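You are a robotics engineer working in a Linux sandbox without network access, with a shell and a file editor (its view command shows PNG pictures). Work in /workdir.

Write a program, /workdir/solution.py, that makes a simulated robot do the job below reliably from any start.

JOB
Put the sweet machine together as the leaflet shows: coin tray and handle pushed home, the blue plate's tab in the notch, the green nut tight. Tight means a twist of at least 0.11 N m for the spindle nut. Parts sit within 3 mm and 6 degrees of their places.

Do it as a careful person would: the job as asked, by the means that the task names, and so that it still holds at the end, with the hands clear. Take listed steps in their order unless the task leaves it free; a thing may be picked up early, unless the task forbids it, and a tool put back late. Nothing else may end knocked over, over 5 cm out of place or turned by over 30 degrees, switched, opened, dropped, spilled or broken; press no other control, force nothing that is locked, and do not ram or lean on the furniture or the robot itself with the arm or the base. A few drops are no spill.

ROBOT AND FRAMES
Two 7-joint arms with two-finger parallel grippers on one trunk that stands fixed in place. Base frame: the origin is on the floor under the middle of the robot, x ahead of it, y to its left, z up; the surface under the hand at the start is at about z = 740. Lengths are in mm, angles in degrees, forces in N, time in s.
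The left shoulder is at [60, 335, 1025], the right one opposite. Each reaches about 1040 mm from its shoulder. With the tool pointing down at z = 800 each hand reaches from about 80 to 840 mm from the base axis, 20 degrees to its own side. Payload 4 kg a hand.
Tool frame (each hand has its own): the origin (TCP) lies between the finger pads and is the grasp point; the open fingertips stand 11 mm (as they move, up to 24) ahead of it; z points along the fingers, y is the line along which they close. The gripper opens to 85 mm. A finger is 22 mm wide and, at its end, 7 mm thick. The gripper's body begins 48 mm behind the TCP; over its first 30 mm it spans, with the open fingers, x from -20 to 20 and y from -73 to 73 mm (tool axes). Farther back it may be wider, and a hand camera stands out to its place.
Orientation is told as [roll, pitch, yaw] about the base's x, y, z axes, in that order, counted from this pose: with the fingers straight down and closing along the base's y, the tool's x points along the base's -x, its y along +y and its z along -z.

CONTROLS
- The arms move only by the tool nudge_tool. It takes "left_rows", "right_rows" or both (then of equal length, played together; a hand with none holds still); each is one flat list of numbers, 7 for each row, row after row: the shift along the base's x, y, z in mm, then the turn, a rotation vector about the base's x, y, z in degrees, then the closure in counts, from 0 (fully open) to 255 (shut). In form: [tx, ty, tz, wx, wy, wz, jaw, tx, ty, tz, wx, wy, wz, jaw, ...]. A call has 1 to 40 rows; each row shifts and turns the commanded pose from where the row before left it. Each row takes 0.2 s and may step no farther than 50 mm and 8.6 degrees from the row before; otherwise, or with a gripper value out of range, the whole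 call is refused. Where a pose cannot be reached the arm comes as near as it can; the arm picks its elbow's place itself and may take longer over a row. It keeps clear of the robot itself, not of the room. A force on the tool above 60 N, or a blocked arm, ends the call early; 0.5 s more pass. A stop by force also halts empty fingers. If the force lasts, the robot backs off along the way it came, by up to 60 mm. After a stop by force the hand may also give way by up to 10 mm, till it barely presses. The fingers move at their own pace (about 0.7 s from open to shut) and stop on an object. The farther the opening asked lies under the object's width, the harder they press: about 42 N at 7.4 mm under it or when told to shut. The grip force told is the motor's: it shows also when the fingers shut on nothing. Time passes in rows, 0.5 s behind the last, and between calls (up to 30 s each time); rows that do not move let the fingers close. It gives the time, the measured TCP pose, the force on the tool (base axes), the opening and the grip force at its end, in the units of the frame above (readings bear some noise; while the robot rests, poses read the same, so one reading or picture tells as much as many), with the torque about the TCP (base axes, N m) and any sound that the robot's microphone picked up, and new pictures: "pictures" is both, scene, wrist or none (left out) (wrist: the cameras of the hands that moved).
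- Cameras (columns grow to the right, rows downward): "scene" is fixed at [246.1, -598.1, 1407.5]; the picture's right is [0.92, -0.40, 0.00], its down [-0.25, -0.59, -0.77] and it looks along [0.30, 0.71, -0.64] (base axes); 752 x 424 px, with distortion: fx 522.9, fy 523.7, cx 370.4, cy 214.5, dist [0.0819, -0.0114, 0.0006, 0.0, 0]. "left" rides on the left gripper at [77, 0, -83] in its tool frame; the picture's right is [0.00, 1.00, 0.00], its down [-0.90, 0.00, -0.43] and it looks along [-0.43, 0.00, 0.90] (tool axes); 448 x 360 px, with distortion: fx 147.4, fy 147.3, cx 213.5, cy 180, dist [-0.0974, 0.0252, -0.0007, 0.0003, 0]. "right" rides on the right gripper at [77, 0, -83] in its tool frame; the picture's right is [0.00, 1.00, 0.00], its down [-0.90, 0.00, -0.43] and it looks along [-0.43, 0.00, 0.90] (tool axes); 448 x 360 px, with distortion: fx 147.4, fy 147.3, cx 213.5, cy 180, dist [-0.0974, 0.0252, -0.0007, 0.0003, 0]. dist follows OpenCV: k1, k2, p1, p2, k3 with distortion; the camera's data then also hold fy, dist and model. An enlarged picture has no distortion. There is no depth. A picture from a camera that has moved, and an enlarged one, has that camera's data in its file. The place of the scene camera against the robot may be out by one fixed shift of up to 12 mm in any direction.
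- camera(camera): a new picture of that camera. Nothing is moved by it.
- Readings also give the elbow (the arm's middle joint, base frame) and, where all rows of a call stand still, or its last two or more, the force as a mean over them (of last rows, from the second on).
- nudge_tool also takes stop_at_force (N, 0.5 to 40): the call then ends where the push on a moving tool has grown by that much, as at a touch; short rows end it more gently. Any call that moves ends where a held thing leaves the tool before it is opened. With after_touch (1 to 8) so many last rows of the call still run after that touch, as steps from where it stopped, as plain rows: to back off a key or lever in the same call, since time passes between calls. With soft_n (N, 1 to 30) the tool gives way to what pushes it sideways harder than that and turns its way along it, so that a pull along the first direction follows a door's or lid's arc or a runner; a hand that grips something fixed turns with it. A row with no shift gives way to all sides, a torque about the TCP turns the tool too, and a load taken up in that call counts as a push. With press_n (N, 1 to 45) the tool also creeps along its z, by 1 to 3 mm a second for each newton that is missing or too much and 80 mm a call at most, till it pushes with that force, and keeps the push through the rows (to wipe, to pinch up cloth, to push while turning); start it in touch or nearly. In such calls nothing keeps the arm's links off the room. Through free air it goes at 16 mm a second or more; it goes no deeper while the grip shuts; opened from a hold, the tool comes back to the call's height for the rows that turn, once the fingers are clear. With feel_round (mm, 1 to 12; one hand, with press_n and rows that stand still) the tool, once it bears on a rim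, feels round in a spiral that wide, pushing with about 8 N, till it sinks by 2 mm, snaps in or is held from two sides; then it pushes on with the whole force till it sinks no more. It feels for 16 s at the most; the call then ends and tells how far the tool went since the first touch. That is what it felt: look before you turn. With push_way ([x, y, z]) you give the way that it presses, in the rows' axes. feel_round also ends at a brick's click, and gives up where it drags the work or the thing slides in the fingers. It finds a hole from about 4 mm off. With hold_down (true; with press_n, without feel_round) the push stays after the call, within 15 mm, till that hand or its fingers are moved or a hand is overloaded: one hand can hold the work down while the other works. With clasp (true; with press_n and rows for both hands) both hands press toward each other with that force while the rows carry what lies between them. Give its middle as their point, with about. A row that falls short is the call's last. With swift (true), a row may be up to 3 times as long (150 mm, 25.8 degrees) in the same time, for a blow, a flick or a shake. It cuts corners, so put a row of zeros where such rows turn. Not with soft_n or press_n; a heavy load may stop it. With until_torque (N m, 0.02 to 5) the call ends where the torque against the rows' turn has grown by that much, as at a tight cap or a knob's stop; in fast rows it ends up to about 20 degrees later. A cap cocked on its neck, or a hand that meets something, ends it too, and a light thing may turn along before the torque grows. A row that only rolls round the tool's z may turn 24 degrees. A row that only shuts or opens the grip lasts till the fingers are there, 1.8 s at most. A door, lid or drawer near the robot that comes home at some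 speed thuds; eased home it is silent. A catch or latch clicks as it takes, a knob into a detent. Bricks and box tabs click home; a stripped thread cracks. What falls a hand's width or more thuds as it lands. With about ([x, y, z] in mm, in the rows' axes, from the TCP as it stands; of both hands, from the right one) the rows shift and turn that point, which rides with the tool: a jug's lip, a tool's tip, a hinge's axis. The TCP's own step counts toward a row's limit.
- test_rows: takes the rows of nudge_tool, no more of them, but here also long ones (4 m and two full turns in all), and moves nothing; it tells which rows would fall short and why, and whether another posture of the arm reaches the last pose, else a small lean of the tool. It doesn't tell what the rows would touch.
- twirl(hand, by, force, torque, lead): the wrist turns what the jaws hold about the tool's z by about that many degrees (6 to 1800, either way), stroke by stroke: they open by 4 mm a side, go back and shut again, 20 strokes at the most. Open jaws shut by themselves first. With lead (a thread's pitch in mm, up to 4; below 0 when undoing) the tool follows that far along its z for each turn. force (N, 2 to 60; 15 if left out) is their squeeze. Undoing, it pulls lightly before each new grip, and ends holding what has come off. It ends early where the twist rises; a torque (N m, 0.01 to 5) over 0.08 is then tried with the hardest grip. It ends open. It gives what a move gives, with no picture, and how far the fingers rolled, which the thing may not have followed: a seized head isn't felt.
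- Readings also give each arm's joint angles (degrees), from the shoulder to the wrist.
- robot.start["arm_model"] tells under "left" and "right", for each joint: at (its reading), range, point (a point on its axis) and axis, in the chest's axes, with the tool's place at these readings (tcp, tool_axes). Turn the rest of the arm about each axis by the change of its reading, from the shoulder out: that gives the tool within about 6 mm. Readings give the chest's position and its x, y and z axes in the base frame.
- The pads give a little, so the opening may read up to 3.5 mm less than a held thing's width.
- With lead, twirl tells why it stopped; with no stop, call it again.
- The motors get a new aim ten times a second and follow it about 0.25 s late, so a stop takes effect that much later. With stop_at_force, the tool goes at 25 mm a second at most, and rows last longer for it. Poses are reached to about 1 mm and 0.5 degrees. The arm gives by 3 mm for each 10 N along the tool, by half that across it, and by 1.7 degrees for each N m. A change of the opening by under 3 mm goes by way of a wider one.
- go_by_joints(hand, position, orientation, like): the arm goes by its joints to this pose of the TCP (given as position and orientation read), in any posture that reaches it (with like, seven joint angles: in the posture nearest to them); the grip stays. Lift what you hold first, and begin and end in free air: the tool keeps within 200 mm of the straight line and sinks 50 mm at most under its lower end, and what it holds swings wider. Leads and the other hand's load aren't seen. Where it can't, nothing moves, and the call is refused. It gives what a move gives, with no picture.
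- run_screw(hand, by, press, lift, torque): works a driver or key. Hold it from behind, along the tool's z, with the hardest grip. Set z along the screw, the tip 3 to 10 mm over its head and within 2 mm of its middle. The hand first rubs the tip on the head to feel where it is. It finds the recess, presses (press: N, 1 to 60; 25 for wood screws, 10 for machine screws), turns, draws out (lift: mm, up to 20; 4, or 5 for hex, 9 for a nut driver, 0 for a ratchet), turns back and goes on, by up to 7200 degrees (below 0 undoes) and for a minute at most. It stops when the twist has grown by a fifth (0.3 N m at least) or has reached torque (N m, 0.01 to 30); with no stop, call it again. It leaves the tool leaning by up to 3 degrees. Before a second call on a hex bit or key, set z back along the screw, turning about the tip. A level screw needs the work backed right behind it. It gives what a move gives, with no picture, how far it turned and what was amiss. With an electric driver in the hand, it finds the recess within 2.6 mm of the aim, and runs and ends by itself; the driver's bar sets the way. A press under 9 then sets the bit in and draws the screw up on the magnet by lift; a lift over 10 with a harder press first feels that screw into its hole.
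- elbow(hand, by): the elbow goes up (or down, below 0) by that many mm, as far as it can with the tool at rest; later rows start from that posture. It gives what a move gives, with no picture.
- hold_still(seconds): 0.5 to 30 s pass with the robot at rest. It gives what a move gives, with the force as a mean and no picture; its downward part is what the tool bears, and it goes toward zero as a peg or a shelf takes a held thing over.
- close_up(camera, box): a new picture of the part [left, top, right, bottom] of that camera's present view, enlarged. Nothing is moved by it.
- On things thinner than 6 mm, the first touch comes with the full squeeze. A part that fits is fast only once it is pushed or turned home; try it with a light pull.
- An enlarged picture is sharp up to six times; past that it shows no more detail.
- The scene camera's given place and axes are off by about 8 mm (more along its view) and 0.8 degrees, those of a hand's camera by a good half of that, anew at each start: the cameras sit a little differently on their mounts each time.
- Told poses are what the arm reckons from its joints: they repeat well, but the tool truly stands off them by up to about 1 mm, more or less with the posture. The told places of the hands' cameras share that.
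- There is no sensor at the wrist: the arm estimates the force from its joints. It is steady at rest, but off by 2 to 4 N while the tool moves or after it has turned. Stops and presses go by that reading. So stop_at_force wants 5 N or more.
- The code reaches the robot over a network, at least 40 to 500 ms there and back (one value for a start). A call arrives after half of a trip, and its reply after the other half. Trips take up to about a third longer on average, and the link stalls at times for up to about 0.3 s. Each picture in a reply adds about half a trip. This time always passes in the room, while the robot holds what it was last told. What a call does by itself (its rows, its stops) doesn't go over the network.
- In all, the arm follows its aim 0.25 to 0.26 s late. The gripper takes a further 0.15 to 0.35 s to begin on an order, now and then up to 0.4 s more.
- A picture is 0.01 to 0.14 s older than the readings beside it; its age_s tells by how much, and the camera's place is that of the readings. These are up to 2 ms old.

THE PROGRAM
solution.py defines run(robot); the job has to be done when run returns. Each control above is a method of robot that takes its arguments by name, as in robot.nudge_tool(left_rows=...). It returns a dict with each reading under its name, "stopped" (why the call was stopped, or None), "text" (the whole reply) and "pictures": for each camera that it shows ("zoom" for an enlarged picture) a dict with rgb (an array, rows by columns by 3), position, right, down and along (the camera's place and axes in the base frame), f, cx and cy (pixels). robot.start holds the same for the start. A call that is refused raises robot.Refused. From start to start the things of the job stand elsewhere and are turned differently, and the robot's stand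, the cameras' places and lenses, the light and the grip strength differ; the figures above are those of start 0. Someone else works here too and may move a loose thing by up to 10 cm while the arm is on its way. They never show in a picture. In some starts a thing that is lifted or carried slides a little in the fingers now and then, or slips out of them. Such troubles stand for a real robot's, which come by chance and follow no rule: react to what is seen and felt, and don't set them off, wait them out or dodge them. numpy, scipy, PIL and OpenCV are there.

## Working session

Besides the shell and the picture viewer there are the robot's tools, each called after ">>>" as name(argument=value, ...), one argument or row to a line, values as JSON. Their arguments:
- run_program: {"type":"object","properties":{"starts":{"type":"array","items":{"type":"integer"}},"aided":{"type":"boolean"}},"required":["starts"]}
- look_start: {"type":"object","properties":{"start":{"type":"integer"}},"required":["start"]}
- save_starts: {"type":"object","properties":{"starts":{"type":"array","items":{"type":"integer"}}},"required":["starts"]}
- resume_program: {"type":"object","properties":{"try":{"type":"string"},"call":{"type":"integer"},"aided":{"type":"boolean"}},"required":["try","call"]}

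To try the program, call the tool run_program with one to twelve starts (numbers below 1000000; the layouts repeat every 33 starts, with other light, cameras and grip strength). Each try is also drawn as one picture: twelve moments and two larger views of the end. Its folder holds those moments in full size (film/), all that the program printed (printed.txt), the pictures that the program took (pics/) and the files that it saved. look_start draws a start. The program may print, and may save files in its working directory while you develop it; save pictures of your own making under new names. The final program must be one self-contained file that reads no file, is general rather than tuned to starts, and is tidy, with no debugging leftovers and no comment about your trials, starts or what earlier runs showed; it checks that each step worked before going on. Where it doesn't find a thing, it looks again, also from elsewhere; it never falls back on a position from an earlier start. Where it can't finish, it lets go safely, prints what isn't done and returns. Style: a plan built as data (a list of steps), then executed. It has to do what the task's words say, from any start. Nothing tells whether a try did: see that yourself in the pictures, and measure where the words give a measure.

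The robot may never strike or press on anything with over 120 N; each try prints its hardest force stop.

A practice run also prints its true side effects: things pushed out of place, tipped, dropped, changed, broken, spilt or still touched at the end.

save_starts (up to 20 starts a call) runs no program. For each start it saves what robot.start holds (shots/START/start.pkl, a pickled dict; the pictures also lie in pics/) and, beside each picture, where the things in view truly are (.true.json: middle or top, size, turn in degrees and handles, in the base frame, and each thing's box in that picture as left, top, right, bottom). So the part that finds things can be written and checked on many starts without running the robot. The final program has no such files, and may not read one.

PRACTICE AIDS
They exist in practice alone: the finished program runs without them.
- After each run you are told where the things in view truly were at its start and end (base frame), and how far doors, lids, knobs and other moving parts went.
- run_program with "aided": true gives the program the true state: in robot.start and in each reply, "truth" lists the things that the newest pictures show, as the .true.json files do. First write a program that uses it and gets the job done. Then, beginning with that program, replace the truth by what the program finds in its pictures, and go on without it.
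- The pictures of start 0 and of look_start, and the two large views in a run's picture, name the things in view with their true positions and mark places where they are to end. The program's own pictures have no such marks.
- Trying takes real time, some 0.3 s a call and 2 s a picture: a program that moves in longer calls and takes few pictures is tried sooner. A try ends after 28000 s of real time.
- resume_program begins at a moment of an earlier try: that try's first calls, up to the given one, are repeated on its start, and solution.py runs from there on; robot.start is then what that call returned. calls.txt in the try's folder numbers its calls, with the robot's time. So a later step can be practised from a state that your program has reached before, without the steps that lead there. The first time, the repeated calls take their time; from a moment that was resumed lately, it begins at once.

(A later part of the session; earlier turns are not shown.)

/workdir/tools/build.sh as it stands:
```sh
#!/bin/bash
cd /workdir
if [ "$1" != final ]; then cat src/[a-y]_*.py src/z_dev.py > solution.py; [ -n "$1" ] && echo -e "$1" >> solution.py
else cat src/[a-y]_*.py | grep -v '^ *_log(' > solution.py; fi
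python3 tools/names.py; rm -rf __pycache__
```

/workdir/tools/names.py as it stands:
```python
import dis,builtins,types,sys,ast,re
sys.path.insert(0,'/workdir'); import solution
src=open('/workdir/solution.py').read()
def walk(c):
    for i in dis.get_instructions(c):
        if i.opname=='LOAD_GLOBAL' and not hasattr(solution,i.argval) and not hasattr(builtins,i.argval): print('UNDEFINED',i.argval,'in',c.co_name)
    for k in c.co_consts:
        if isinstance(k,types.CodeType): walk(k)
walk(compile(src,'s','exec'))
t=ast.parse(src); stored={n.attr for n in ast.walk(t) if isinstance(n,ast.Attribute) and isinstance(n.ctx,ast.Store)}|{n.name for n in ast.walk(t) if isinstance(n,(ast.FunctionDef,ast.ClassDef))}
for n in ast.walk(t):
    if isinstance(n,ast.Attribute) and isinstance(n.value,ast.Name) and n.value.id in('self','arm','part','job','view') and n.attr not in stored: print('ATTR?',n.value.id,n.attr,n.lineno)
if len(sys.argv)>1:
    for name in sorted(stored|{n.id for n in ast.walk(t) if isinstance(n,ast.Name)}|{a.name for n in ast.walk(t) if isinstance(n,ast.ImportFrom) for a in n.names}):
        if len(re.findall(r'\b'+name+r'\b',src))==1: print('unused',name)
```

>>> run_program(
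  starts=[7,16],
  aided=true,
)

```text
start 7: the program ran to its end; ended at 638 s after 360 calls; force stops 0; side effects: none; picture: runs/078_start7/film.png
truly, at the start (base frame, mm): sweet machine base middle [675.0, -70.0, 813.0], turned -90.0 degrees; coin tray middle [460.0, -16.0, 753.0], turned -171.0 degrees; wing handle middle [572.0, -177.0, 748.0], turned -87.0 degrees; drive gear middle [407.0, 112.0, 749.0], turned -3.0 degrees; pocket wheel middle [520.0, 109.0, 751.0], turned -95.0 degrees; cover plate middle [554.0, -274.0, 747.0], turned 75.0 degrees; sweet machine globe middle [700.0, 101.0, 790.0], turned 27.0 degrees; sweet machine lid middle [693.0, -247.0, 761.0], turned -92.0 degrees; spindle nut middle [503.0, -142.0, 748.0], turned -74.0 degrees; square post middle [590.0, 230.0, 841.0], turned -90.0 degrees; small soy sauce bottle middle [635.0, -410.0, 801.0], turned 3.0 degrees; bottle cap middle [532.0, -430.0, 749.0], turned 90.0 degrees; brass thumb nut middle [485.0, 200.0, 748.0], turned 90.0 degrees; square post middle [670.0, 230.0, 841.0], turned -90.0 degrees; brass thumb nut middle [450.0, 260.0, 748.0], turned 90.0 degrees; small fish sauce bottle middle [710.0, -410.0, 801.0], turned 10.0 degrees
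truly, at the end (base frame, mm): sweet machine base middle [675.0, -70.0, 813.0], turned -90.0 degrees; coin tray middle [500.0, -41.0, 753.0], turned -90.0 degrees; wing handle middle [569.0, -147.0, 748.0], turned -90.0 degrees; drive gear middle [436.0, 140.0, 749.0], turned 2.0 degrees; pocket wheel middle [524.0, 74.0, 751.0], turned -94.0 degrees; cover plate middle [484.0, -233.0, 747.0], turned 61.0 degrees; sweet machine globe middle [700.0, 101.0, 790.0], turned 27.0 degrees; sweet machine lid middle [693.0, -247.0, 761.0], turned -92.0 degrees; spindle nut middle [485.0, -124.0, 748.0], turned -74.0 degrees; bottle cap middle [544.0, -490.0, 749.0], turned 90.0 degrees; bottle cap middle [532.0, -430.0, 749.0], turned 90.0 degrees; bottle cap middle [532.0, -550.0, 749.0], turned 90.0 degrees; small cooking oil bottle middle [635.0, -485.0, 801.0], turned -16.0 degrees; small soy sauce bottle middle [635.0, -410.0, 801.0], turned 3.0 degrees; bottle cap middle [544.0, -610.0, 749.0], turned 90.0 degrees; small fish sauce bottle middle [710.0, -410.0, 801.0], turned 10.0 degrees
moved coin tray 20
try: the coin tray is not firm in the fingers
moved coin tray 40
moved coin tray 30
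moved pocket wheel 32
try: the cover plate is not firm in the fingers
try: the cover plate is not firm in the fingers
moved cover plate 32
moved drive gear 25
moved spindle nut 30
moved wing handle 30
The sweet machine is put together.
t 638.2 real 690 views 126

start 16: the program ran to its end; ended at 389 s after 214 calls; force stops 0; side effects: none; picture: runs/078_start16/film.png
truly, at the start (base frame, mm): sweet machine base middle [711.0, 26.0, 813.0], turned -102.0 degrees; coin tray middle [574.0, -10.0, 753.0], turned 5.0 degrees; wing handle middle [550.0, 79.0, 748.0], turned 180.0 degrees; drive gear middle [447.0, 67.0, 749.0], turned -35.0 degrees; pocket wheel middle [573.0, 210.0, 751.0], turned 105.0 degrees; cover plate middle [566.0, -161.0, 747.0], turned -11.0 degrees; sweet machine globe middle [743.0, 208.0, 790.0], turned -92.0 degrees; sweet machine lid middle [748.0, -137.0, 761.0], turned -89.0 degrees; spindle nut middle [449.0, -113.0, 748.0], turned -88.0 degrees; square post middle [640.0, 330.0, 841.0], turned -90.0 degrees; brass thumb nut middle [535.0, 300.0, 748.0], turned 90.0 degrees; brass thumb nut middle [500.0, 360.0, 748.0], turned 90.0 degrees; square post middle [720.0, 330.0, 841.0], turned -90.0 degrees; post block middle [680.0, 330.0, 754.0], turned -90.0 degrees; peg hook middle [567.0, 501.0, 769.0], turned -90.0 degrees; bottle cap middle [582.0, -330.0, 749.0], turned 90.0 degrees
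truly, at the end (base frame, mm): sweet machine base middle [711.0, 26.0, 813.0], turned -102.0 degrees; coin tray middle [468.0, -14.0, 753.0], turned -90.0 degrees; wing handle middle [581.0, 79.0, 748.0], turned -90.0 degrees; drive gear middle [473.0, 56.0, 749.0], turned -35.0 degrees; pocket wheel middle [558.0, 189.0, 751.0], turned 105.0 degrees; cover plate middle [556.0, -137.0, 747.0], turned -12.0 degrees; sweet machine globe middle [743.0, 208.0, 790.0], turned -92.0 degrees; sweet machine lid middle [748.0, -137.0, 761.0], turned -89.0 degrees; spindle nut middle [629.0, -89.0, 748.0], turned -88.0 degrees; brass thumb nut middle [535.0, 300.0, 748.0], turned 90.0 degrees; square post middle [640.0, 330.0, 841.0], turned -90.0 degrees; bottle cap middle [582.0, -450.0, 749.0], turned 90.0 degrees; bottle cap middle [594.0, -510.0, 749.0], turned 90.0 degrees; brass thumb nut middle [500.0, 360.0, 748.0], turned 90.0 degrees; post block middle [680.0, 330.0, 754.0], turned -90.0 degrees; bottle cap middle [594.0, -390.0, 749.0], turned 90.0 degrees
moved coin tray 20
moved coin tray 40
moved coin tray 30
moved pocket wheel 32
moved cover plate 32
moved drive gear 25
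moved spindle nut 30
moved wing handle 30
The sweet machine is put together.
t 388.8 real 399 views 57
```

```bash
cd /workdir; for n in $(grep -n TROUBLE runs/078_start7/trace.txt | cut -d: -f1); do sed -n "$((n-8)),$((n))p" runs/078_start7/trace.txt | sed -E 's/ +/ /g; s/ q \[[^]]*\]//' | cut -c1-230; echo; done
```

```text
 199.4 238 114 . n r 12 [-0.1 -20.7 -30.6] -> [447.0 -40.8 794.2] [0.0 40.0 -90.0] e [0.4 -0.7 0.6] F [-1 -1 1] Tz -0.16 g 39.6 0 
 201.6 239 115 . n r 8 [-0.4 21.3 -25.1] {'stop_at_force': 14} -> [446.1 -19.5 769.6] [0.0 40.0 -89.9] e [-0.5 -0.0 0.5] F [3 1 -1] Tz 0.3 g 39.6 0 
 203.1 241 116 . n r 1 [0.0 0.0 0.0] -> [446.2 -19.6 769.7] [0.0 40.0 -90.0] e [-0.4 -0.1 0.6] F [3 1 -1] Tz 0.4 g 22.8 39 
 203.1 241 116 > lift
 204.7 242 117 . n r 5 [0.0 0.0 12.0] -> [446.5 -19.5 781.3] [0.0 39.9 -90.0] e [-0.1 -0.0 0.2] F [1 1 -3] Tz 0.24 g 22.8 39 
 204.7 242 117 > put_down [460.2 -4.0 740.0] y-90.0 l0.0
 204.7 242 117 > travel [421.5 -19.6 809.9] h90.0 t40.0
 206.7 244 119 . n r 5 [-25.1 -0.2 28.8] -> [421.6 -19.8 810.1] [0.1 40.0 -89.9] e [0.1 -0.2 0.2] F [2 1 -2] Tz 0.42 g 0.0 30 row 5 (right hand): the held thing left the tool; the commanded pose is now the measured 
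 206.7 244 119 TROUBLE the coin tray is not firm in the fingers

 380.2 424 211 . n l 5 [-0.9 -1.0 0.2] -> [552.9 -260.7 795.8] [-0.2 32.2 134.8] e [0.5 0.0 -0.4] F [-1 0 -0] Tz 0.24 g 40.0 0 
 382.5 425 212 . n l 8 [11.6 -11.9 -26.7] {'stop_at_force': 14} -> [564.9 -272.6 769.0] [-0.2 32.2 134.8] e [0.4 0.0 -0.1] F [2 0 1] Tz -0.1 g 40.0 0 
 383.7 426 213 . n l 1 [0.0 0.0 0.0] -> [564.8 -272.6 769.1] [-0.2 32.2 134.8] e [0.3 0.0 0.0] F [2 0 1] Tz -0.16 g 21.2 38 
 383.7 426 213 > lift
 385.4 427 214 . n l 5 [0.0 0.0 12.0] -> [565.0 -272.5 781.3] [-0.2 32.3 134.8] e [0.5 0.1 0.2] F [0 0 0] Tz -0.23 g 21.2 39 
 385.4 427 214 > put_down [497.3 -245.2 740.0] y45.3 l0.0
 385.4 427 214 > travel [495.0 -236.8 809.2] h-74.7 t32.0
 387.9 429 216 . n l 8 [-69.5 35.8 28.1] -> [495.4 -236.4 809.6] [0.0 32.2 105.0] e [0.4 0.4 0.4] F [1 -0 1] Tz -0.14 g 0.0 30 row 8 (left hand): the held thing left the tool; the commanded pose is now the measured o 
 387.9 429 216 TROUBLE the cover plate is not firm in the fingers

 457.7 513 257 < measure 1.51
 461.1 516 258 . n l 11 [0.4 16.2 -27.9] -> [539.0 -243.0 795.2] [0.1 32.1 84.5] e [0.4 -1.8 -1.1] F [2 0 1] Tz -0.19 g 40.4 0 
 463.0 517 259 . n l 6 [-0.4 1.8 1.1] -> [538.7 -241.4 797.0] [0.1 32.1 84.5] e [0.1 -0.2 0.7] F [3 -0 1] Tz -0.29 g 40.4 0 
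 464.6 518 260 . n l 5 [-0.1 0.2 -0.7] -> [539.3 -240.8 796.1] [0.1 32.1 84.5] e [0.7 0.4 -0.2] F [2 0 2] Tz -0.23 g 40.4 0 
 466.9 520 261 . n l 8 [-2.3 -17.2 -26.9] {'stop_at_force': 14} -> [536.7 -258.2 769.9] [0.1 32.1 84.5] e [-0.3 -0.2 0.7] F [-0 0 -1] Tz 0.14 g 40.4 0 
 468.3 521 262 . n l 1 [0.0 0.0 0.0] -> [536.6 -258.2 770.2] [0.0 32.2 84.5] e [-0.4 -0.2 1.0] F [0 0 0] Tz 0.1 g 21.2 39 
 468.3 521 262 > lift
 469.9 523 263 . n l 5 [0.0 0.0 12.0] -> [536.8 -258.2 782.2] [0.0 32.1 84.5] e [-0.2 -0.2 1.0] F [0 1 -2] Tz -0.18 g 0.0 28 
 469.9 523 263 TROUBLE the cover plate is not firm in the fingers
```

```bash
cd /workdir; for r in runs/0[5-7]*; do n=$(grep -c "not firm" $r/printed.txt 2>/dev/null); [ -n "$n" ] && echo "$n ${r#runs/}"; done | sort -rn | awk '{c[$1]++; if($1>=2) l=l" "$2"("$1")"} END{for(k in c) print k": "c[k]; print l}'; for r in runs/*_start7; do echo $r $(grep -c "not firm" $r/printed.txt) $(grep "not firm" $r/printed.txt | sed 's/.*: the //; s/ is not.*//' | tr '\n' ','); done | tail -12
```

```text
0: 59
1: 18
2: 6
3: 2
4: 2
5: 1
6: 1
8: 3
 052_start99(8) 052_start106(8) 052_start100(8) 052_start102(6) 052_start103(5) 052_start104(4) 052_start101(4) 078_start7(3) 052_start105(3) 071_start166(2) 068_start132(2) 063_start109(2) 057_start99(2) 055_start106(2) 050_start83(2)
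runs/026_start7 0
runs/033_start7 0
runs/034_start7 0
runs/036_start7 0
runs/037_start7 2 wing handle the wing handle,wing handle the wing handle,
runs/038_start7 0
runs/078_start7 3 coin tray,cover plate,cover plate,
```

```bash
cd /workdir; sed -i '$d' solution.py; echo "PLAN = PLAN[:4] + [Step('try', _try, a) for a in [(PLATE, 32), (TRAY, 40), (PLATE, 32)] * 3]" >> solution.py; tail -2 solution.py
```

```text
    finally: part.grips, part.rescues = g, r
PLAN = PLAN[:4] + [Step('try', _try, a) for a in [(PLATE, 32), (TRAY, 40), (PLATE, 32)] * 3]
```

>>> run_program(
  starts=[40,73,16],
  aided=true,
)

```text
start 40: the program ran to its end; ended at 401 s after 228 calls; force stops 0; side effects: none; picture: runs/079_start40/film.png
truly, at the start (base frame, mm): sweet machine base middle [675.0, -70.0, 813.0], turned -90.0 degrees; coin tray middle [460.0, -17.0, 753.0], turned -171.0 degrees; wing handle middle [572.0, -177.0, 748.0], turned -87.0 degrees; drive gear middle [407.0, 112.0, 749.0], turned -3.0 degrees; pocket wheel middle [520.0, 108.0, 751.0], turned -95.0 degrees; cover plate middle [554.0, -275.0, 747.0], turned 75.0 degrees; sweet machine globe middle [700.0, 101.0, 790.0], turned 27.0 degrees; sweet machine lid middle [693.0, -248.0, 761.0], turned -92.0 degrees; spindle nut middle [503.0, -143.0, 748.0], turned -74.0 degrees; square post middle [590.0, 230.0, 841.0], turned -90.0 degrees; small soy sauce bottle middle [635.0, -410.0, 801.0], turned 3.0 degrees; brass thumb nut middle [485.0, 200.0, 748.0], turned 90.0 degrees; brass thumb nut middle [450.0, 260.0, 748.0], turned 90.0 degrees; square post middle [670.0, 230.0, 841.0], turned -90.0 degrees; bottle cap middle [532.0, -430.0, 749.0], turned 90.0 degrees; small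 fish sauce bottle middle [710.0, -410.0, 801.0], turned 10.0 degrees
truly, at the end (base frame, mm): sweet machine base middle [675.0, -70.0, 813.0], turned -90.0 degrees; coin tray middle [516.0, -41.0, 753.0], turned -90.0 degrees; wing handle middle [572.0, -177.0, 748.0], turned -87.0 degrees; drive gear middle [407.0, 112.0, 749.0], turned -3.0 degrees; pocket wheel middle [520.0, 108.0, 751.0], turned -95.0 degrees; cover plate middle [460.0, -232.0, 747.0], turned 15.0 degrees; sweet machine globe middle [700.0, 101.0, 790.0], turned 27.0 degrees; sweet machine lid middle [693.0, -248.0, 761.0], turned -92.0 degrees; spindle nut middle [503.0, -143.0, 748.0], turned -74.0 degrees; bottle cap middle [532.0, -430.0, 749.0], turned 90.0 degrees; peg hook middle [517.0, 467.0, 769.0], turned -90.0 degrees; peg hook middle [517.0, 533.0, 769.0], turned -90.0 degrees; hook bar middle [422.0, 500.0, 753.0], turned -90.0 degrees; peg hook middle [517.0, 401.0, 769.0], turned -90.0 degrees; hook rest middle [545.0, 500.0, 754.0], turned -90.0 degrees; small soy sauce bottle middle [635.0, -410.0, 801.0], turned 3.0 degrees
moved cover plate 32
moved coin tray 40
moved cover plate 32
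moved cover plate 32
moved coin tray 40
moved cover plate 32
moved cover plate 32
moved coin tray 40
moved cover plate 32
The sweet machine is put together.
t 401.1 real 294 views 59

start 73: the program ran to its end; ended at 453 s after 237 calls; force stops 0; side effects: none; picture: runs/079_start73/film.png
truly, at the start (base frame, mm): sweet machine base middle [675.0, -70.0, 813.0], turned -90.0 degrees; coin tray middle [460.0, -16.0, 753.0], turned -171.0 degrees; wing handle middle [572.0, -177.0, 748.0], turned -87.0 degrees; drive gear middle [407.0, 112.0, 749.0], turned -3.0 degrees; pocket wheel middle [520.0, 109.0, 751.0], turned -95.0 degrees; cover plate middle [554.0, -274.0, 747.0], turned 75.0 degrees; sweet machine globe middle [700.0, 101.0, 790.0], turned 27.0 degrees; sweet machine lid middle [693.0, -247.0, 761.0], turned -92.0 degrees; spindle nut middle [503.0, -142.0, 748.0], turned -74.0 degrees; square post middle [590.0, 230.0, 841.0], turned -90.0 degrees; brass thumb nut middle [485.0, 200.0, 748.0], turned 90.0 degrees; brass thumb nut middle [450.0, 260.0, 748.0], turned 90.0 degrees; square post middle [670.0, 230.0, 841.0], turned -90.0 degrees; small soy sauce bottle middle [635.0, -410.0, 801.0], turned 3.0 degrees; bottle cap middle [532.0, -430.0, 749.0], turned 90.0 degrees; post block middle [630.0, 230.0, 754.0], turned -90.0 degrees
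truly, at the end (base frame, mm): sweet machine base middle [675.0, -70.0, 813.0], turned -90.0 degrees; coin tray middle [508.0, -40.0, 753.0], turned -90.0 degrees; wing handle middle [572.0, -177.0, 748.0], turned -87.0 degrees; drive gear middle [407.0, 112.0, 749.0], turned -3.0 degrees; pocket wheel middle [520.0, 109.0, 751.0], turned -95.0 degrees; cover plate middle [449.0, -220.0, 747.0], turned 45.0 degrees; sweet machine globe middle [700.0, 101.0, 790.0], turned 27.0 degrees; sweet machine lid middle [693.0, -247.0, 761.0], turned -92.0 degrees; spindle nut middle [503.0, -142.0, 748.0], turned -74.0 degrees; peg hook middle [517.0, 467.0, 769.0], turned -90.0 degrees; bottle cap middle [532.0, -430.0, 749.0], turned 90.0 degrees; peg hook middle [517.0, 533.0, 769.0], turned -90.0 degrees; hook bar middle [422.0, 500.0, 753.0], turned -90.0 degrees; peg hook middle [517.0, 401.0, 769.0], turned -90.0 degrees; hook rest middle [545.0, 500.0, 754.0], turned -90.0 degrees; small soy sauce bottle middle [635.0, -410.0, 801.0], turned 3.0 degrees
moved cover plate 32
moved coin tray 40
moved cover plate 32
moved cover plate 32
moved coin tray 40
moved cover plate 32
moved cover plate 32
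moved coin tray 40
moved cover plate 32
The sweet machine is put together.
t 452.7 real 326 views 62

start 16: the program ran to its end; ended at 416 s after 236 calls; force stops 0; side effects: none; picture: runs/079_start16/film.png
truly, at the start (base frame, mm): sweet machine base middle [711.0, 26.0, 813.0], turned -102.0 degrees; coin tray middle [574.0, -10.0, 753.0], turned 5.0 degrees; wing handle middle [550.0, 79.0, 748.0], turned 180.0 degrees; drive gear middle [447.0, 67.0, 749.0], turned -35.0 degrees; pocket wheel middle [573.0, 210.0, 751.0], turned 105.0 degrees; cover plate middle [566.0, -161.0, 747.0], turned -11.0 degrees; sweet machine globe middle [743.0, 208.0, 790.0], turned -92.0 degrees; sweet machine lid middle [748.0, -137.0, 761.0], turned -89.0 degrees; spindle nut middle [449.0, -113.0, 748.0], turned -88.0 degrees; square post middle [640.0, 330.0, 841.0], turned -90.0 degrees; brass thumb nut middle [535.0, 300.0, 748.0], turned 90.0 degrees; brass thumb nut middle [500.0, 360.0, 748.0], turned 90.0 degrees; square post middle [720.0, 330.0, 841.0], turned -90.0 degrees; post block middle [680.0, 330.0, 754.0], turned -90.0 degrees; peg hook middle [567.0, 501.0, 769.0], turned -90.0 degrees; bottle cap middle [582.0, -330.0, 749.0], turned 90.0 degrees
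truly, at the end (base frame, mm): sweet machine base middle [711.0, 26.0, 813.0], turned -102.0 degrees; coin tray middle [559.0, -29.0, 753.0], turned -90.0 degrees; wing handle middle [550.0, 79.0, 748.0], turned 180.0 degrees; drive gear middle [447.0, 67.0, 749.0], turned -35.0 degrees; pocket wheel middle [573.0, 210.0, 751.0], turned 105.0 degrees; cover plate middle [605.0, -137.0, 747.0], turned -11.0 degrees; sweet machine globe middle [743.0, 208.0, 790.0], turned -92.0 degrees; sweet machine lid middle [748.0, -137.0, 761.0], turned -89.0 degrees; spindle nut middle [449.0, -113.0, 748.0], turned -88.0 degrees; small soy sauce bottle middle [685.0, -310.0, 801.0], turned 3.0 degrees; bottle cap middle [582.0, -330.0, 749.0], turned 90.0 degrees; small fish sauce bottle middle [760.0, -310.0, 801.0], turned 10.0 degrees; bottle cap middle [594.0, -390.0, 749.0], turned 90.0 degrees; bottle cap middle [582.0, -450.0, 749.0], turned 90.0 degrees; small cooking oil bottle middle [685.0, -385.0, 801.0], turned -16.0 degrees; bottle cap middle [594.0, -510.0, 749.0], turned 90.0 degrees
moved cover plate 32
moved coin tray 40
moved cover plate 32
moved cover plate 32
moved coin tray 40
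moved cover plate 32
moved cover plate 32
moved coin tray 40
moved cover plate 32
The sweet machine is put together.
t 415.8 real 315 views 63
```

```bash
cd /workdir; tools/build.sh; cp -r src tmp/src_080
```

```text
(no output)
```

>>> run_program(
  starts=[26,59,92,7,86,93,95,169],
  aided=true,
)

```text
start 26: the program ran to its end; ended at 1362 s after 703 calls; force stops 0; side effects: none; picture: runs/080_start26/film.png
truly, at the start (base frame, mm): sweet machine base middle [551.0, -32.0, 813.0], turned -2.0 degrees; coin tray middle [379.0, -60.0, 753.0], turned 170.0 degrees; wing handle middle [352.0, 101.0, 748.0], turned 133.0 degrees; drive gear middle [704.0, -60.0, 749.0], turned 89.0 degrees; pocket wheel middle [479.0, 121.0, 751.0], turned -66.0 degrees; cover plate middle [477.0, -186.0, 747.0], turned -89.0 degrees; sweet machine globe middle [654.0, 144.0, 790.0], turned -59.0 degrees; sweet machine lid middle [653.0, -187.0, 761.0], turned -95.0 degrees; spindle nut middle [455.0, -72.0, 748.0], turned 78.0 degrees; square post middle [540.0, 280.0, 841.0], turned -90.0 degrees; square post middle [620.0, 280.0, 841.0], turned -90.0 degrees; brass thumb nut middle [435.0, 250.0, 748.0], turned 90.0 degrees; brass thumb nut middle [400.0, 310.0, 748.0], turned 90.0 degrees; post block middle [580.0, 280.0, 754.0], turned -90.0 degrees; peg hook middle [467.0, 451.0, 769.0], turned -90.0 degrees; peg hook middle [467.0, 517.0, 769.0], turned -90.0 degrees
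truly, at the end (base frame, mm): sweet machine base middle [547.0, 8.0, 813.0], turned -66.0 degrees; coin tray middle [526.0, -2.0, 758.0], turned -66.0 degrees; wing handle middle [482.0, -20.0, 792.0], turned -67.0 degrees; drive gear middle [556.0, 12.0, 824.0], turned 140.0 degrees; pocket wheel middle [554.0, 12.0, 844.0], turned -66.0 degrees; cover plate middle [572.0, 19.0, 862.0], turned -69.0 degrees; sweet machine globe middle [555.0, 12.0, 897.0], turned -63.0 degrees; sweet machine lid middle [554.0, 12.0, 960.0], turned -100.0 degrees; spindle nut middle [555.0, 12.0, 878.0], turned 69.0 degrees; peg hook middle [467.0, 517.0, 769.0], turned -90.0 degrees; peg hook middle [467.0, 451.0, 769.0], turned -90.0 degrees; small cooking oil bottle middle [585.0, -435.0, 801.0], turned -16.0 degrees; bottle cap middle [482.0, -500.0, 749.0], turned 90.0 degrees; peg hook middle [467.0, 583.0, 769.0], turned -90.0 degrees; bottle cap middle [494.0, -440.0, 749.0], turned 90.0 degrees; hook rest middle [495.0, 550.0, 754.0], turned -90.0 degrees
push the coin tray home: the coin tray does not lie in the fingers as it should
push the coin tray home: the base is not where it was
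push the wing handle home: the wing handle does not lie in the fingers as it should
put the drive gear on the spindle: the drive gear is not firm in the fingers
The sweet machine is put together.
t 1362.0 real 1257 views 204

start 59: the program ran to its end; ended at 1032 s after 566 calls; force stops 0; side effects: none; picture: runs/080_start59/film.png
truly, at the start (base frame, mm): sweet machine base middle [551.0, -32.0, 813.0], turned -2.0 degrees; coin tray middle [379.0, -60.0, 753.0], turned 170.0 degrees; wing handle middle [352.0, 101.0, 748.0], turned 133.0 degrees; drive gear middle [704.0, -59.0, 749.0], turned 89.0 degrees; pocket wheel middle [479.0, 121.0, 751.0], turned -66.0 degrees; cover plate middle [477.0, -185.0, 747.0], turned -89.0 degrees; sweet machine globe middle [654.0, 144.0, 790.0], turned -59.0 degrees; sweet machine lid middle [653.0, -187.0, 761.0], turned -95.0 degrees; spindle nut middle [455.0, -72.0, 748.0], turned 78.0 degrees; square post middle [540.0, 280.0, 841.0], turned -90.0 degrees; square post middle [620.0, 280.0, 841.0], turned -90.0 degrees; small soy sauce bottle middle [585.0, -360.0, 801.0], turned 3.0 degrees; brass thumb nut middle [435.0, 250.0, 748.0], turned 90.0 degrees; small fish sauce bottle middle [660.0, -360.0, 801.0], turned 10.0 degrees; post block middle [580.0, 280.0, 754.0], turned -90.0 degrees; bottle cap middle [482.0, -380.0, 749.0], turned 90.0 degrees
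truly, at the end (base frame, mm): sweet machine base middle [534.0, -33.0, 813.0], turned -57.0 degrees; coin tray middle [516.0, -47.0, 758.0], turned -57.0 degrees; wing handle middle [475.0, -71.0, 792.0], turned -57.0 degrees; drive gear middle [542.0, -28.0, 824.0], turned 114.0 degrees; pocket wheel middle [542.0, -28.0, 844.0], turned -57.0 degrees; cover plate middle [557.0, -19.0, 862.0], turned -60.0 degrees; sweet machine globe middle [541.0, -29.0, 897.0], turned -49.0 degrees; sweet machine lid middle [541.0, -30.0, 960.0], turned -92.0 degrees; spindle nut middle [542.0, -28.0, 878.0], turned 78.0 degrees; peg hook middle [467.0, 517.0, 769.0], turned -90.0 degrees; peg hook middle [467.0, 451.0, 769.0], turned -90.0 degrees; small cooking oil bottle middle [585.0, -435.0, 801.0], turned -16.0 degrees; bottle cap middle [482.0, -500.0, 749.0], turned 90.0 degrees; peg hook middle [467.0, 583.0, 769.0], turned -90.0 degrees; bottle cap middle [494.0, -440.0, 749.0], turned 90.0 degrees; hook rest middle [495.0, 550.0, 754.0], turned -90.0 degrees
push the wing handle home: the base is not where it was
push the wing handle home: the wing handle is not firm in the fingers
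put the drive gear on the spindle: the drive gear is not firm in the fingers
The sweet machine is put together.
t 1032.3 real 979 views 153

start 92: the program ran to its end; ended at 1299 s after 633 calls; force stops 0; side effects: none; picture: runs/080_start92/film.png
truly, at the start (base frame, mm): sweet machine base middle [551.0, -32.0, 813.0], turned -2.0 degrees; coin tray middle [379.0, -60.0, 753.0], turned 170.0 degrees; wing handle middle [352.0, 101.0, 748.0], turned 133.0 degrees; drive gear middle [704.0, -60.0, 749.0], turned 89.0 degrees; pocket wheel middle [479.0, 121.0, 751.0], turned -66.0 degrees; cover plate middle [477.0, -186.0, 747.0], turned -89.0 degrees; sweet machine globe middle [654.0, 144.0, 790.0], turned -59.0 degrees; sweet machine lid middle [653.0, -187.0, 761.0], turned -95.0 degrees; spindle nut middle [455.0, -72.0, 748.0], turned 78.0 degrees; square post middle [540.0, 280.0, 841.0], turned -90.0 degrees; square post middle [620.0, 280.0, 841.0], turned -90.0 degrees; brass thumb nut middle [435.0, 250.0, 748.0], turned 90.0 degrees; brass thumb nut middle [400.0, 310.0, 748.0], turned 90.0 degrees; post block middle [580.0, 280.0, 754.0], turned -90.0 degrees; peg hook middle [467.0, 451.0, 769.0], turned -90.0 degrees; peg hook middle [467.0, 517.0, 769.0], turned -90.0 degrees
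truly, at the end (base frame, mm): sweet machine base middle [555.0, -24.0, 813.0], turned -48.0 degrees; coin tray middle [538.0, -41.0, 758.0], turned -49.0 degrees; wing handle middle [502.0, -71.0, 792.0], turned -48.0 degrees; drive gear middle [562.0, -18.0, 824.0], turned 112.0 degrees; pocket wheel middle [562.0, -19.0, 844.0], turned -47.0 degrees; cover plate middle [575.0, -5.0, 862.0], turned -48.0 degrees; sweet machine globe middle [562.0, -18.0, 897.0], turned -49.0 degrees; sweet machine lid middle [562.0, -18.0, 960.0], turned -112.0 degrees; spindle nut middle [561.0, -18.0, 878.0], turned 87.0 degrees; peg hook middle [467.0, 517.0, 769.0], turned -90.0 degrees; peg hook middle [467.0, 451.0, 769.0], turned -90.0 degrees; small cooking oil bottle middle [585.0, -435.0, 801.0], turned -16.0 degrees; bottle cap middle [482.0, -500.0, 749.0], turned 90.0 degrees; peg hook middle [467.0, 583.0, 769.0], turned -90.0 degrees; bottle cap middle [494.0, -440.0, 749.0], turned 90.0 degrees; hook rest middle [495.0, 550.0, 754.0], turned -90.0 degrees
push the wing handle home: the base is not where it was
put the drive gear on the spindle: no room to move the drive gear to
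put the drive gear on the spindle: no room to move the drive gear to
put the drive gear on the spindle: no room to move the drive gear to
put the drive gear on the spindle: no room to move the drive gear to
put the drive gear on the spindle: no room to move the drive gear to
put the drive gear on the spindle: no room to move the drive gear to
The sweet machine is put together.
t 1298.9 real 1160 views 187

start 7: the program ran to its end; ended at 777 s after 438 calls; force stops 0; side effects: none; picture: runs/080_start7/film.png
truly, at the start (base frame, mm): sweet machine base middle [675.0, -70.0, 813.0], turned -90.0 degrees; coin tray middle [460.0, -16.0, 753.0], turned -171.0 degrees; wing handle middle [572.0, -177.0, 748.0], turned -87.0 degrees; drive gear middle [407.0, 112.0, 749.0], turned -3.0 degrees; pocket wheel middle [520.0, 109.0, 751.0], turned -95.0 degrees; cover plate middle [554.0, -274.0, 747.0], turned 75.0 degrees; sweet machine globe middle [700.0, 101.0, 790.0], turned 27.0 degrees; sweet machine lid middle [693.0, -247.0, 761.0], turned -92.0 degrees; spindle nut middle [503.0, -142.0, 748.0], turned -74.0 degrees; square post middle [590.0, 230.0, 841.0], turned -90.0 degrees; small soy sauce bottle middle [635.0, -410.0, 801.0], turned 3.0 degrees; bottle cap middle [532.0, -430.0, 749.0], turned 90.0 degrees; brass thumb nut middle [485.0, 200.0, 748.0], turned 90.0 degrees; square post middle [670.0, 230.0, 841.0], turned -90.0 degrees; brass thumb nut middle [450.0, 260.0, 748.0], turned 90.0 degrees; small fish sauce bottle middle [710.0, -410.0, 801.0], turned 10.0 degrees
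truly, at the end (base frame, mm): sweet machine base middle [676.0, -70.0, 813.0], turned -90.0 degrees; coin tray middle [652.0, -69.0, 758.0], turned -90.0 degrees; wing handle middle [605.0, -69.0, 792.0], turned -90.0 degrees; drive gear middle [685.0, -70.0, 824.0], turned -5.0 degrees; pocket wheel middle [685.0, -70.0, 844.0], turned -90.0 degrees; cover plate middle [703.0, -70.0, 862.0], turned -92.0 degrees; sweet machine globe middle [685.0, -70.0, 897.0], turned 14.0 degrees; sweet machine lid middle [684.0, -71.0, 960.0], turned -62.0 degrees; spindle nut middle [685.0, -70.0, 878.0], turned -90.0 degrees; peg hook middle [517.0, 467.0, 769.0], turned -90.0 degrees; peg hook middle [517.0, 533.0, 769.0], turned -90.0 degrees; hook bar middle [422.0, 500.0, 753.0], turned -90.0 degrees; peg hook middle [517.0, 401.0, 769.0], turned -90.0 degrees; bottle cap middle [544.0, -490.0, 749.0], turned 90.0 degrees; hook rest middle [545.0, 500.0, 754.0], turned -90.0 degrees; bottle cap middle [532.0, -550.0, 749.0], turned 90.0 degrees
put the nut on the spindle: the spindle nut is not firm in the fingers
put the globe on: the globe does not stay put
The sweet machine is put together.
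t 777.2 real 747 views 123

start 86: the program ran to its end; ended at 875 s after 460 calls; force stops 0; side effects: none; picture: runs/080_start86/film.png
truly, at the start (base frame, mm): sweet machine base middle [639.0, 68.0, 813.0], turned 174.0 degrees; coin tray middle [518.0, 76.0, 753.0], turned 0.0 degrees; wing handle middle [373.0, 149.0, 748.0], turned 149.0 degrees; drive gear middle [358.0, 272.0, 749.0], turned 60.0 degrees; pocket wheel middle [471.0, 222.0, 751.0], turned 96.0 degrees; cover plate middle [419.0, -72.0, 747.0], turned -77.0 degrees; sweet machine globe middle [657.0, 251.0, 790.0], turned -75.0 degrees; sweet machine lid middle [669.0, -147.0, 762.0], turned 6.0 degrees; spindle nut middle [348.0, 34.0, 748.0], turned 152.0 degrees; square post middle [540.0, 380.0, 841.0], turned -90.0 degrees; square post middle [620.0, 380.0, 841.0], turned -90.0 degrees; brass thumb nut middle [435.0, 350.0, 748.0], turned 90.0 degrees; brass thumb nut middle [400.0, 410.0, 748.0], turned 90.0 degrees; small soy sauce bottle middle [585.0, -260.0, 801.0], turned 3.0 degrees; post block middle [580.0, 380.0, 754.0], turned -90.0 degrees; bottle cap middle [482.0, -280.0, 749.0], turned 90.0 degrees
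truly, at the end (base frame, mm): sweet machine base middle [636.0, 53.0, 813.0], turned -133.0 degrees; coin tray middle [619.0, 69.0, 758.0], turned -133.0 degrees; wing handle middle [584.0, 101.0, 792.0], turned -133.0 degrees; drive gear middle [642.0, 47.0, 824.0], turned 72.0 degrees; pocket wheel middle [642.0, 47.0, 844.0], turned 47.0 degrees; cover plate middle [656.0, 34.0, 862.0], turned -135.0 degrees; sweet machine globe middle [642.0, 48.0, 897.0], turned -87.0 degrees; sweet machine lid middle [642.0, 48.0, 960.0], turned -8.0 degrees; spindle nut middle [642.0, 47.0, 878.0], turned 137.0 degrees; square post middle [540.0, 380.0, 841.0], turned -90.0 degrees; peg hook middle [467.0, 551.0, 769.0], turned -90.0 degrees; square post middle [620.0, 380.0, 841.0], turned -90.0 degrees; bottle cap middle [494.0, -460.0, 749.0], turned 90.0 degrees; bottle cap middle [482.0, -400.0, 749.0], turned 90.0 degrees; peg hook middle [467.0, 617.0, 769.0], turned -90.0 degrees; brass thumb nut middle [400.0, 410.0, 748.0], turned 90.0 degrees
measure the left camera's mount: the left camera's views of the pocket wheel disagree
The sweet machine is put together.
t 874.7 real 896 views 128

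start 93: the program ran to its end; ended at 712 s after 394 calls; force stops 0; side effects: none; picture: runs/080_start93/film.png
truly, at the start (base frame, mm): sweet machine base middle [657.0, 33.0, 813.0], turned -2.0 degrees; coin tray middle [513.0, -15.0, 753.0], turned -75.0 degrees; wing handle middle [529.0, 93.0, 748.0], turned -49.0 degrees; drive gear middle [468.0, 173.0, 749.0], turned -2.0 degrees; pocket wheel middle [581.0, 207.0, 751.0], turned -79.0 degrees; cover plate middle [611.0, -161.0, 747.0], turned -64.0 degrees; sweet machine globe middle [739.0, 199.0, 790.0], turned -100.0 degrees; sweet machine lid middle [755.0, -135.0, 761.0], turned 173.0 degrees; spindle nut middle [498.0, -114.0, 748.0], turned -160.0 degrees; square post middle [640.0, 330.0, 841.0], turned -90.0 degrees; brass thumb nut middle [535.0, 300.0, 748.0], turned 90.0 degrees; brass thumb nut middle [500.0, 360.0, 748.0], turned 90.0 degrees; square post middle [720.0, 330.0, 841.0], turned -90.0 degrees; post block middle [680.0, 330.0, 754.0], turned -90.0 degrees; bottle cap middle [582.0, -330.0, 749.0], turned 90.0 degrees; peg hook middle [567.0, 501.0, 769.0], turned -90.0 degrees
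truly, at the end (base frame, mm): sweet machine base middle [648.0, 64.0, 813.0], turned -32.0 degrees; coin tray middle [637.0, 44.0, 758.0], turned -32.0 degrees; wing handle middle [611.0, 4.0, 792.0], turned -32.0 degrees; drive gear middle [653.0, 72.0, 824.0], turned -7.0 degrees; pocket wheel middle [653.0, 72.0, 844.0], turned -122.0 degrees; cover plate middle [663.0, 87.0, 862.0], turned -35.0 degrees; sweet machine globe middle [653.0, 72.0, 897.0], turned -94.0 degrees; sweet machine lid middle [653.0, 72.0, 960.0], turned -157.0 degrees; spindle nut middle [653.0, 72.0, 878.0], turned -167.0 degrees; peg hook middle [567.0, 501.0, 769.0], turned -90.0 degrees; peg hook middle [567.0, 567.0, 769.0], turned -90.0 degrees; hook bar middle [472.0, 600.0, 753.0], turned -90.0 degrees; bottle cap middle [582.0, -450.0, 749.0], turned 90.0 degrees; bottle cap middle [594.0, -510.0, 749.0], turned 90.0 degrees; brass thumb nut middle [500.0, 360.0, 748.0], turned 90.0 degrees; square post middle [640.0, 330.0, 841.0], turned -90.0 degrees
The sweet machine is put together.
t 712.3 real 671 views 103

start 95: the program ran to its end; ended at 1314 s after 606 calls; force stops 0; side effects: none; picture: runs/080_start95/film.png
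truly, at the start (base frame, mm): sweet machine base middle [715.0, -36.0, 813.0], turned 78.0 degrees; coin tray middle [493.0, -90.0, 753.0], turned -101.0 degrees; wing handle middle [456.0, -193.0, 748.0], turned -93.0 degrees; drive gear middle [458.0, 138.0, 749.0], turned 154.0 degrees; pocket wheel middle [549.0, 33.0, 751.0], turned -2.0 degrees; cover plate middle [634.0, -185.0, 747.0], turned -113.0 degrees; sweet machine globe middle [724.0, 158.0, 790.0], turned -92.0 degrees; sweet machine lid middle [773.0, -195.0, 761.0], turned -96.0 degrees; spindle nut middle [595.0, -54.0, 748.0], turned -133.0 degrees; square post middle [640.0, 280.0, 841.0], turned -90.0 degrees; brass thumb nut middle [535.0, 250.0, 748.0], turned 90.0 degrees; square post middle [720.0, 280.0, 841.0], turned -90.0 degrees; brass thumb nut middle [500.0, 310.0, 748.0], turned 90.0 degrees; post block middle [680.0, 280.0, 754.0], turned -90.0 degrees; bottle cap middle [582.0, -380.0, 749.0], turned 90.0 degrees; small soy sauce bottle middle [685.0, -360.0, 801.0], turned 3.0 degrees
truly, at the end (base frame, mm): sweet machine base middle [657.0, -59.0, 813.0], turned -56.0 degrees; coin tray middle [637.0, -70.0, 758.0], turned -56.0 degrees; wing handle middle [599.0, -100.0, 792.0], turned -56.0 degrees; drive gear middle [665.0, -54.0, 824.0], turned 164.0 degrees; pocket wheel middle [665.0, -54.0, 844.0], turned 35.0 degrees; cover plate middle [680.0, -43.0, 862.0], turned -56.0 degrees; sweet machine globe middle [665.0, -53.0, 897.0], turned -99.0 degrees; sweet machine lid middle [665.0, -53.0, 960.0], turned -91.0 degrees; spindle nut middle [665.0, -54.0, 878.0], turned -146.0 degrees; hook bar middle [472.0, 550.0, 753.0], turned -90.0 degrees; peg hook middle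 [567.0, 517.0, 769.0], turned -90.0 degrees; peg hook middle [567.0, 451.0, 769.0], turned -90.0 degrees; bottle cap middle [582.0, -500.0, 749.0], turned 90.0 degrees; peg hook middle [567.0, 583.0, 769.0], turned -90.0 degrees; bottle cap middle [594.0, -440.0, 749.0], turned 90.0 degrees; hook rest middle [595.0, 550.0, 754.0], turned -90.0 degrees
push the coin tray home: the coin tray is not firm in the fingers
put the globe on: the globe does not go in
The sweet machine is put together.
t 1314.1 real 1256 views 155

start 169: the program ran to its end; ended at 923 s after 513 calls; force stops 0; side effects: none; picture: runs/080_start169/film.png
truly, at the start (base frame, mm): sweet machine base middle [747.0, 25.0, 813.0], turned -113.0 degrees; coin tray middle [485.0, -69.0, 753.0], turned 34.0 degrees; wing handle middle [584.0, -15.0, 748.0], turned 113.0 degrees; drive gear middle [529.0, 57.0, 749.0], turned 5.0 degrees; pocket wheel middle [589.0, 194.0, 751.0], turned -93.0 degrees; cover plate middle [571.0, -208.0, 747.0], turned 136.0 degrees; sweet machine globe middle [733.0, 216.0, 790.0], turned -88.0 degrees; sweet machine lid middle [725.0, -138.0, 761.0], turned -90.0 degrees; spindle nut middle [600.0, -92.0, 748.0], turned -94.0 degrees; square post middle [640.0, 330.0, 841.0], turned -90.0 degrees; brass thumb nut middle [535.0, 300.0, 748.0], turned 90.0 degrees; brass thumb nut middle [500.0, 360.0, 748.0], turned 90.0 degrees; square post middle [720.0, 330.0, 841.0], turned -90.0 degrees; small soy sauce bottle middle [685.0, -310.0, 801.0], turned 3.0 degrees; bottle cap middle [582.0, -330.0, 749.0], turned 90.0 degrees; post block middle [680.0, 330.0, 754.0], turned -90.0 degrees
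truly, at the end (base frame, mm): sweet machine base middle [663.0, 62.0, 813.0], turned -118.0 degrees; coin tray middle [642.0, 72.0, 758.0], turned -118.0 degrees; wing handle middle [600.0, 95.0, 792.0], turned -118.0 degrees; drive gear middle [671.0, 57.0, 824.0], turned -3.0 degrees; pocket wheel middle [670.0, 57.0, 844.0], turned -118.0 degrees; cover plate middle [687.0, 50.0, 862.0], turned -117.0 degrees; sweet machine globe middle [671.0, 58.0, 897.0], turned -86.0 degrees; sweet machine lid middle [671.0, 57.0, 960.0], turned -84.0 degrees; spindle nut middle [671.0, 57.0, 878.0], turned -73.0 degrees; peg hook middle [567.0, 501.0, 769.0], turned -90.0 degrees; peg hook middle [567.0, 567.0, 769.0], turned -90.0 degrees; hook bar middle [472.0, 600.0, 753.0], turned -90.0 degrees; bottle cap middle [582.0, -450.0, 749.0], turned 90.0 degrees; bottle cap middle [594.0, -510.0, 749.0], turned 90.0 degrees; brass thumb nut middle [500.0, 360.0, 748.0], turned 90.0 degrees; square post middle [640.0, 330.0, 841.0], turned -90.0 degrees
measure the left camera's mount: the left camera's views of the pocket wheel disagree
put the lid on: the lid is not firm in the fingers
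The sweet machine is put together.
t 922.7 real 919 views 132
```

```bash
cd /workdir; cat > tools/tb.sh <<'E'
#!/bin/bash
# tb.sh RUN pattern nlines : lines before a trouble
f=/workdir/runs/$1/trace.txt; n=$(grep -n "TROUBLE.*$2" $f | head -1 | cut -d: -f1); echo "== $1"
head -$n $f | grep -vE "${4:-XXXX}" | tail -${3:-10} | cut -c1-7,18- | sed -E 's/ +/ /g; s/ q \[[^]]*\]//; s/\.0([] ])/\1/g' | cut -c1-170
E
chmod +x tools/tb.sh; for s in 26 59 92; do tools/tb.sh 080_start$s "base is not where" 9 "sightings"; done; tools/tb.sh 080_start7 "stay put" 14 " \. n|travel"; for s in 86 169; do grep MOUNT runs/080_start$s/trace.txt; done
```

```text
== 080_start26
 419.2 . n l 5 [0 0 12] -> [387.1 -30.5 779.3] [-0.3 38 89.4] e [-0.3 -0.2 -0.1] F [-1 1 -2] Tz 0.02 g 10.1 28 
 419.2 > bring
 419.2 > travel [353 -152.2 824.1] h35.1 t38.0
 424.9 . n l 22 [-34.4 -121.9 44.7] -> [353.2 -152.5 823.8] [-0.2 37.9 -144.9] e [0.2 -0.3 -0.3] F [0 0 -2] Tz 0.07 g 10.1 29 
 424.9 > measure base
 424.9 FIT v77 base 0.22 [558.8 -25 739.9] y-48.1 l0 n3 TRUE d[-20.9 -7] y-50 l0 z740
 424.9 FIT v79 base 0.24 [508.7 -83.7 739.9] y133.9 l0 n3 TRUE d[-57.8 -53.5] y-50 l0 z740
 424.9 FIT v79 base 0.21 [508.6 -83.8 739.9] y43.9 l0 n1 TRUE d[-58.1 -66.3] y-50 l0 z740
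 424.9 TROUBLE the base is not where it was
== 080_start59
 324.3 . n l 1 [0 0 0] -> [355.4 106.5 764.6] [-0.2 0.2 -136.6] e [-0.3 -0.1 0] F [0 0 -1] Tz 0.1 g 44.1 44 
 324.3 > lift
 326 . n l 5 [0 0 12] -> [355.6 106.9 777.1] [-0.2 0.2 -136.6] e [-0.1 0.3 0.5] F [1 -2 -2] Tz 0.05 g 44.1 45 
 326 > bring
 326 > travel [461.9 -77.5 854.6] h-146.6 t0.0
 333.4 . n l 32 [106.2 -184.1 78] -> [461.4 -78 854.3] [-0.3 0.1 33.5] e [-0.5 -0.5 -0.3] F [0 -2 2] Tz 0.05 g 44.1 45 
 333.4 > measure base
 333.4 FIT v57 base 0.48 [541.3 -26.8 740.4] y-57.3 l0.1 n3 TRUE d[-0.3 1.3] y-57 l0 z740
 333.4 TROUBLE the base is not where it was
== 080_start92
 380.2 . n l 1 [0 0 0] -> [356.8 105.2 764.3] [-0.2 -0.3 -137.8] e [0.4 -0.7 -0.3] F [-0 -0 1] Tz -0.01 g 44.1 32 
 380.2 > lift
 382 . n l 5 [0 0 12] -> [356.5 105.7 776.1] [-0.1 -0.2 -137.8] e [0.1 -0.2 -0.5] F [-1 -0 -0] Tz -0.12 g 44.1 33 
 382 > bring
 382 > travel [491.7 -80.5 854.3] h-138.8 t0.0
 389.4 . n l 31 [135.3 -186.4 77.7] -> [491.6 -82.1 853.4] [-0.2 -0.1 41.2] e [-0.1 -1.6 -0.9] F [2 -6 2] Tz 0.32 g 44.1 32 
 389.4 > measure base
 389.4 FIT v59 base 0.56 [562.2 -18.5 740.3] y-48.7 l0 n3 TRUE d[0.4 -0.4] y-48 l0 z740
 389.4 TROUBLE the base is not where it was
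== 080_start7
 640.7 > take globe .
 646.7 > measure globe
 646.7 FIT v101 globe 1.17 [699.7 101.6 739.9] y10.8 l0 n1 TRUE d[-0.3 0.6] y27 l0 z740
 646.7 < measure 12.34
 651.6 > measure globe
 651.6 FIT v102 globe 1.11 [699.9 102.1 739.7] y0.2 l0.1 n1 TRUE d[-0.1 1.1] y27 l0 z740
 651.6 < measure 11.33
 656.4 > measure globe
 656.4 FIT v103 globe 1.18 [699.9 101.8 739.7] y14.7 l0.1 n1 TRUE d[-0.1 0.8] y27 l0 z740
 656.4 < measure 15.06
 661.4 > measure globe
 661.4 FIT v104 globe 1.12 [700 102.2 739.8] y1.2 l0.1 n1 TRUE d[0 1.2] y27 l0 z740
 661.4 < measure 14.14
 661.4 TROUBLE the globe does not stay put
  87.6  130   42    MOUNT [0.56 3.69 0.71 0.00 0.00 -0.10 -3.27 -2.21 5.27 0.01 -0.07 0.08]
 161.6  245   83    MOUNT [0.69 3.76 0.11 0.00 0.00 -0.17 -2.48 -2.80 5.80 -0.05 -0.21 0.12]
 188.4  260  103    MOUNT [2.89 -0.96 0.34 0.00 0.00 -0.29 2.60 1.09 -8.27 0.20 -0.47 0.20]
  71.9  119   38    MOUNT [-12.50 2.49 -0.01 0.00 -0.00 -0.26 12.16 -2.48 -1.24 -0.26 0.09 0.26]
 144.0  239   79    MOUNT [1.24 0.17 0.56 -0.00 -0.00 -0.18 -2.29 -2.13 -1.86 -0.19 0.23 0.23]
 169.0  255   99    MOUNT [2.62 -4.30 0.07 0.00 -0.00 -0.47 2.18 -6.59 3.10 -0.36 0.07 0.54]
```

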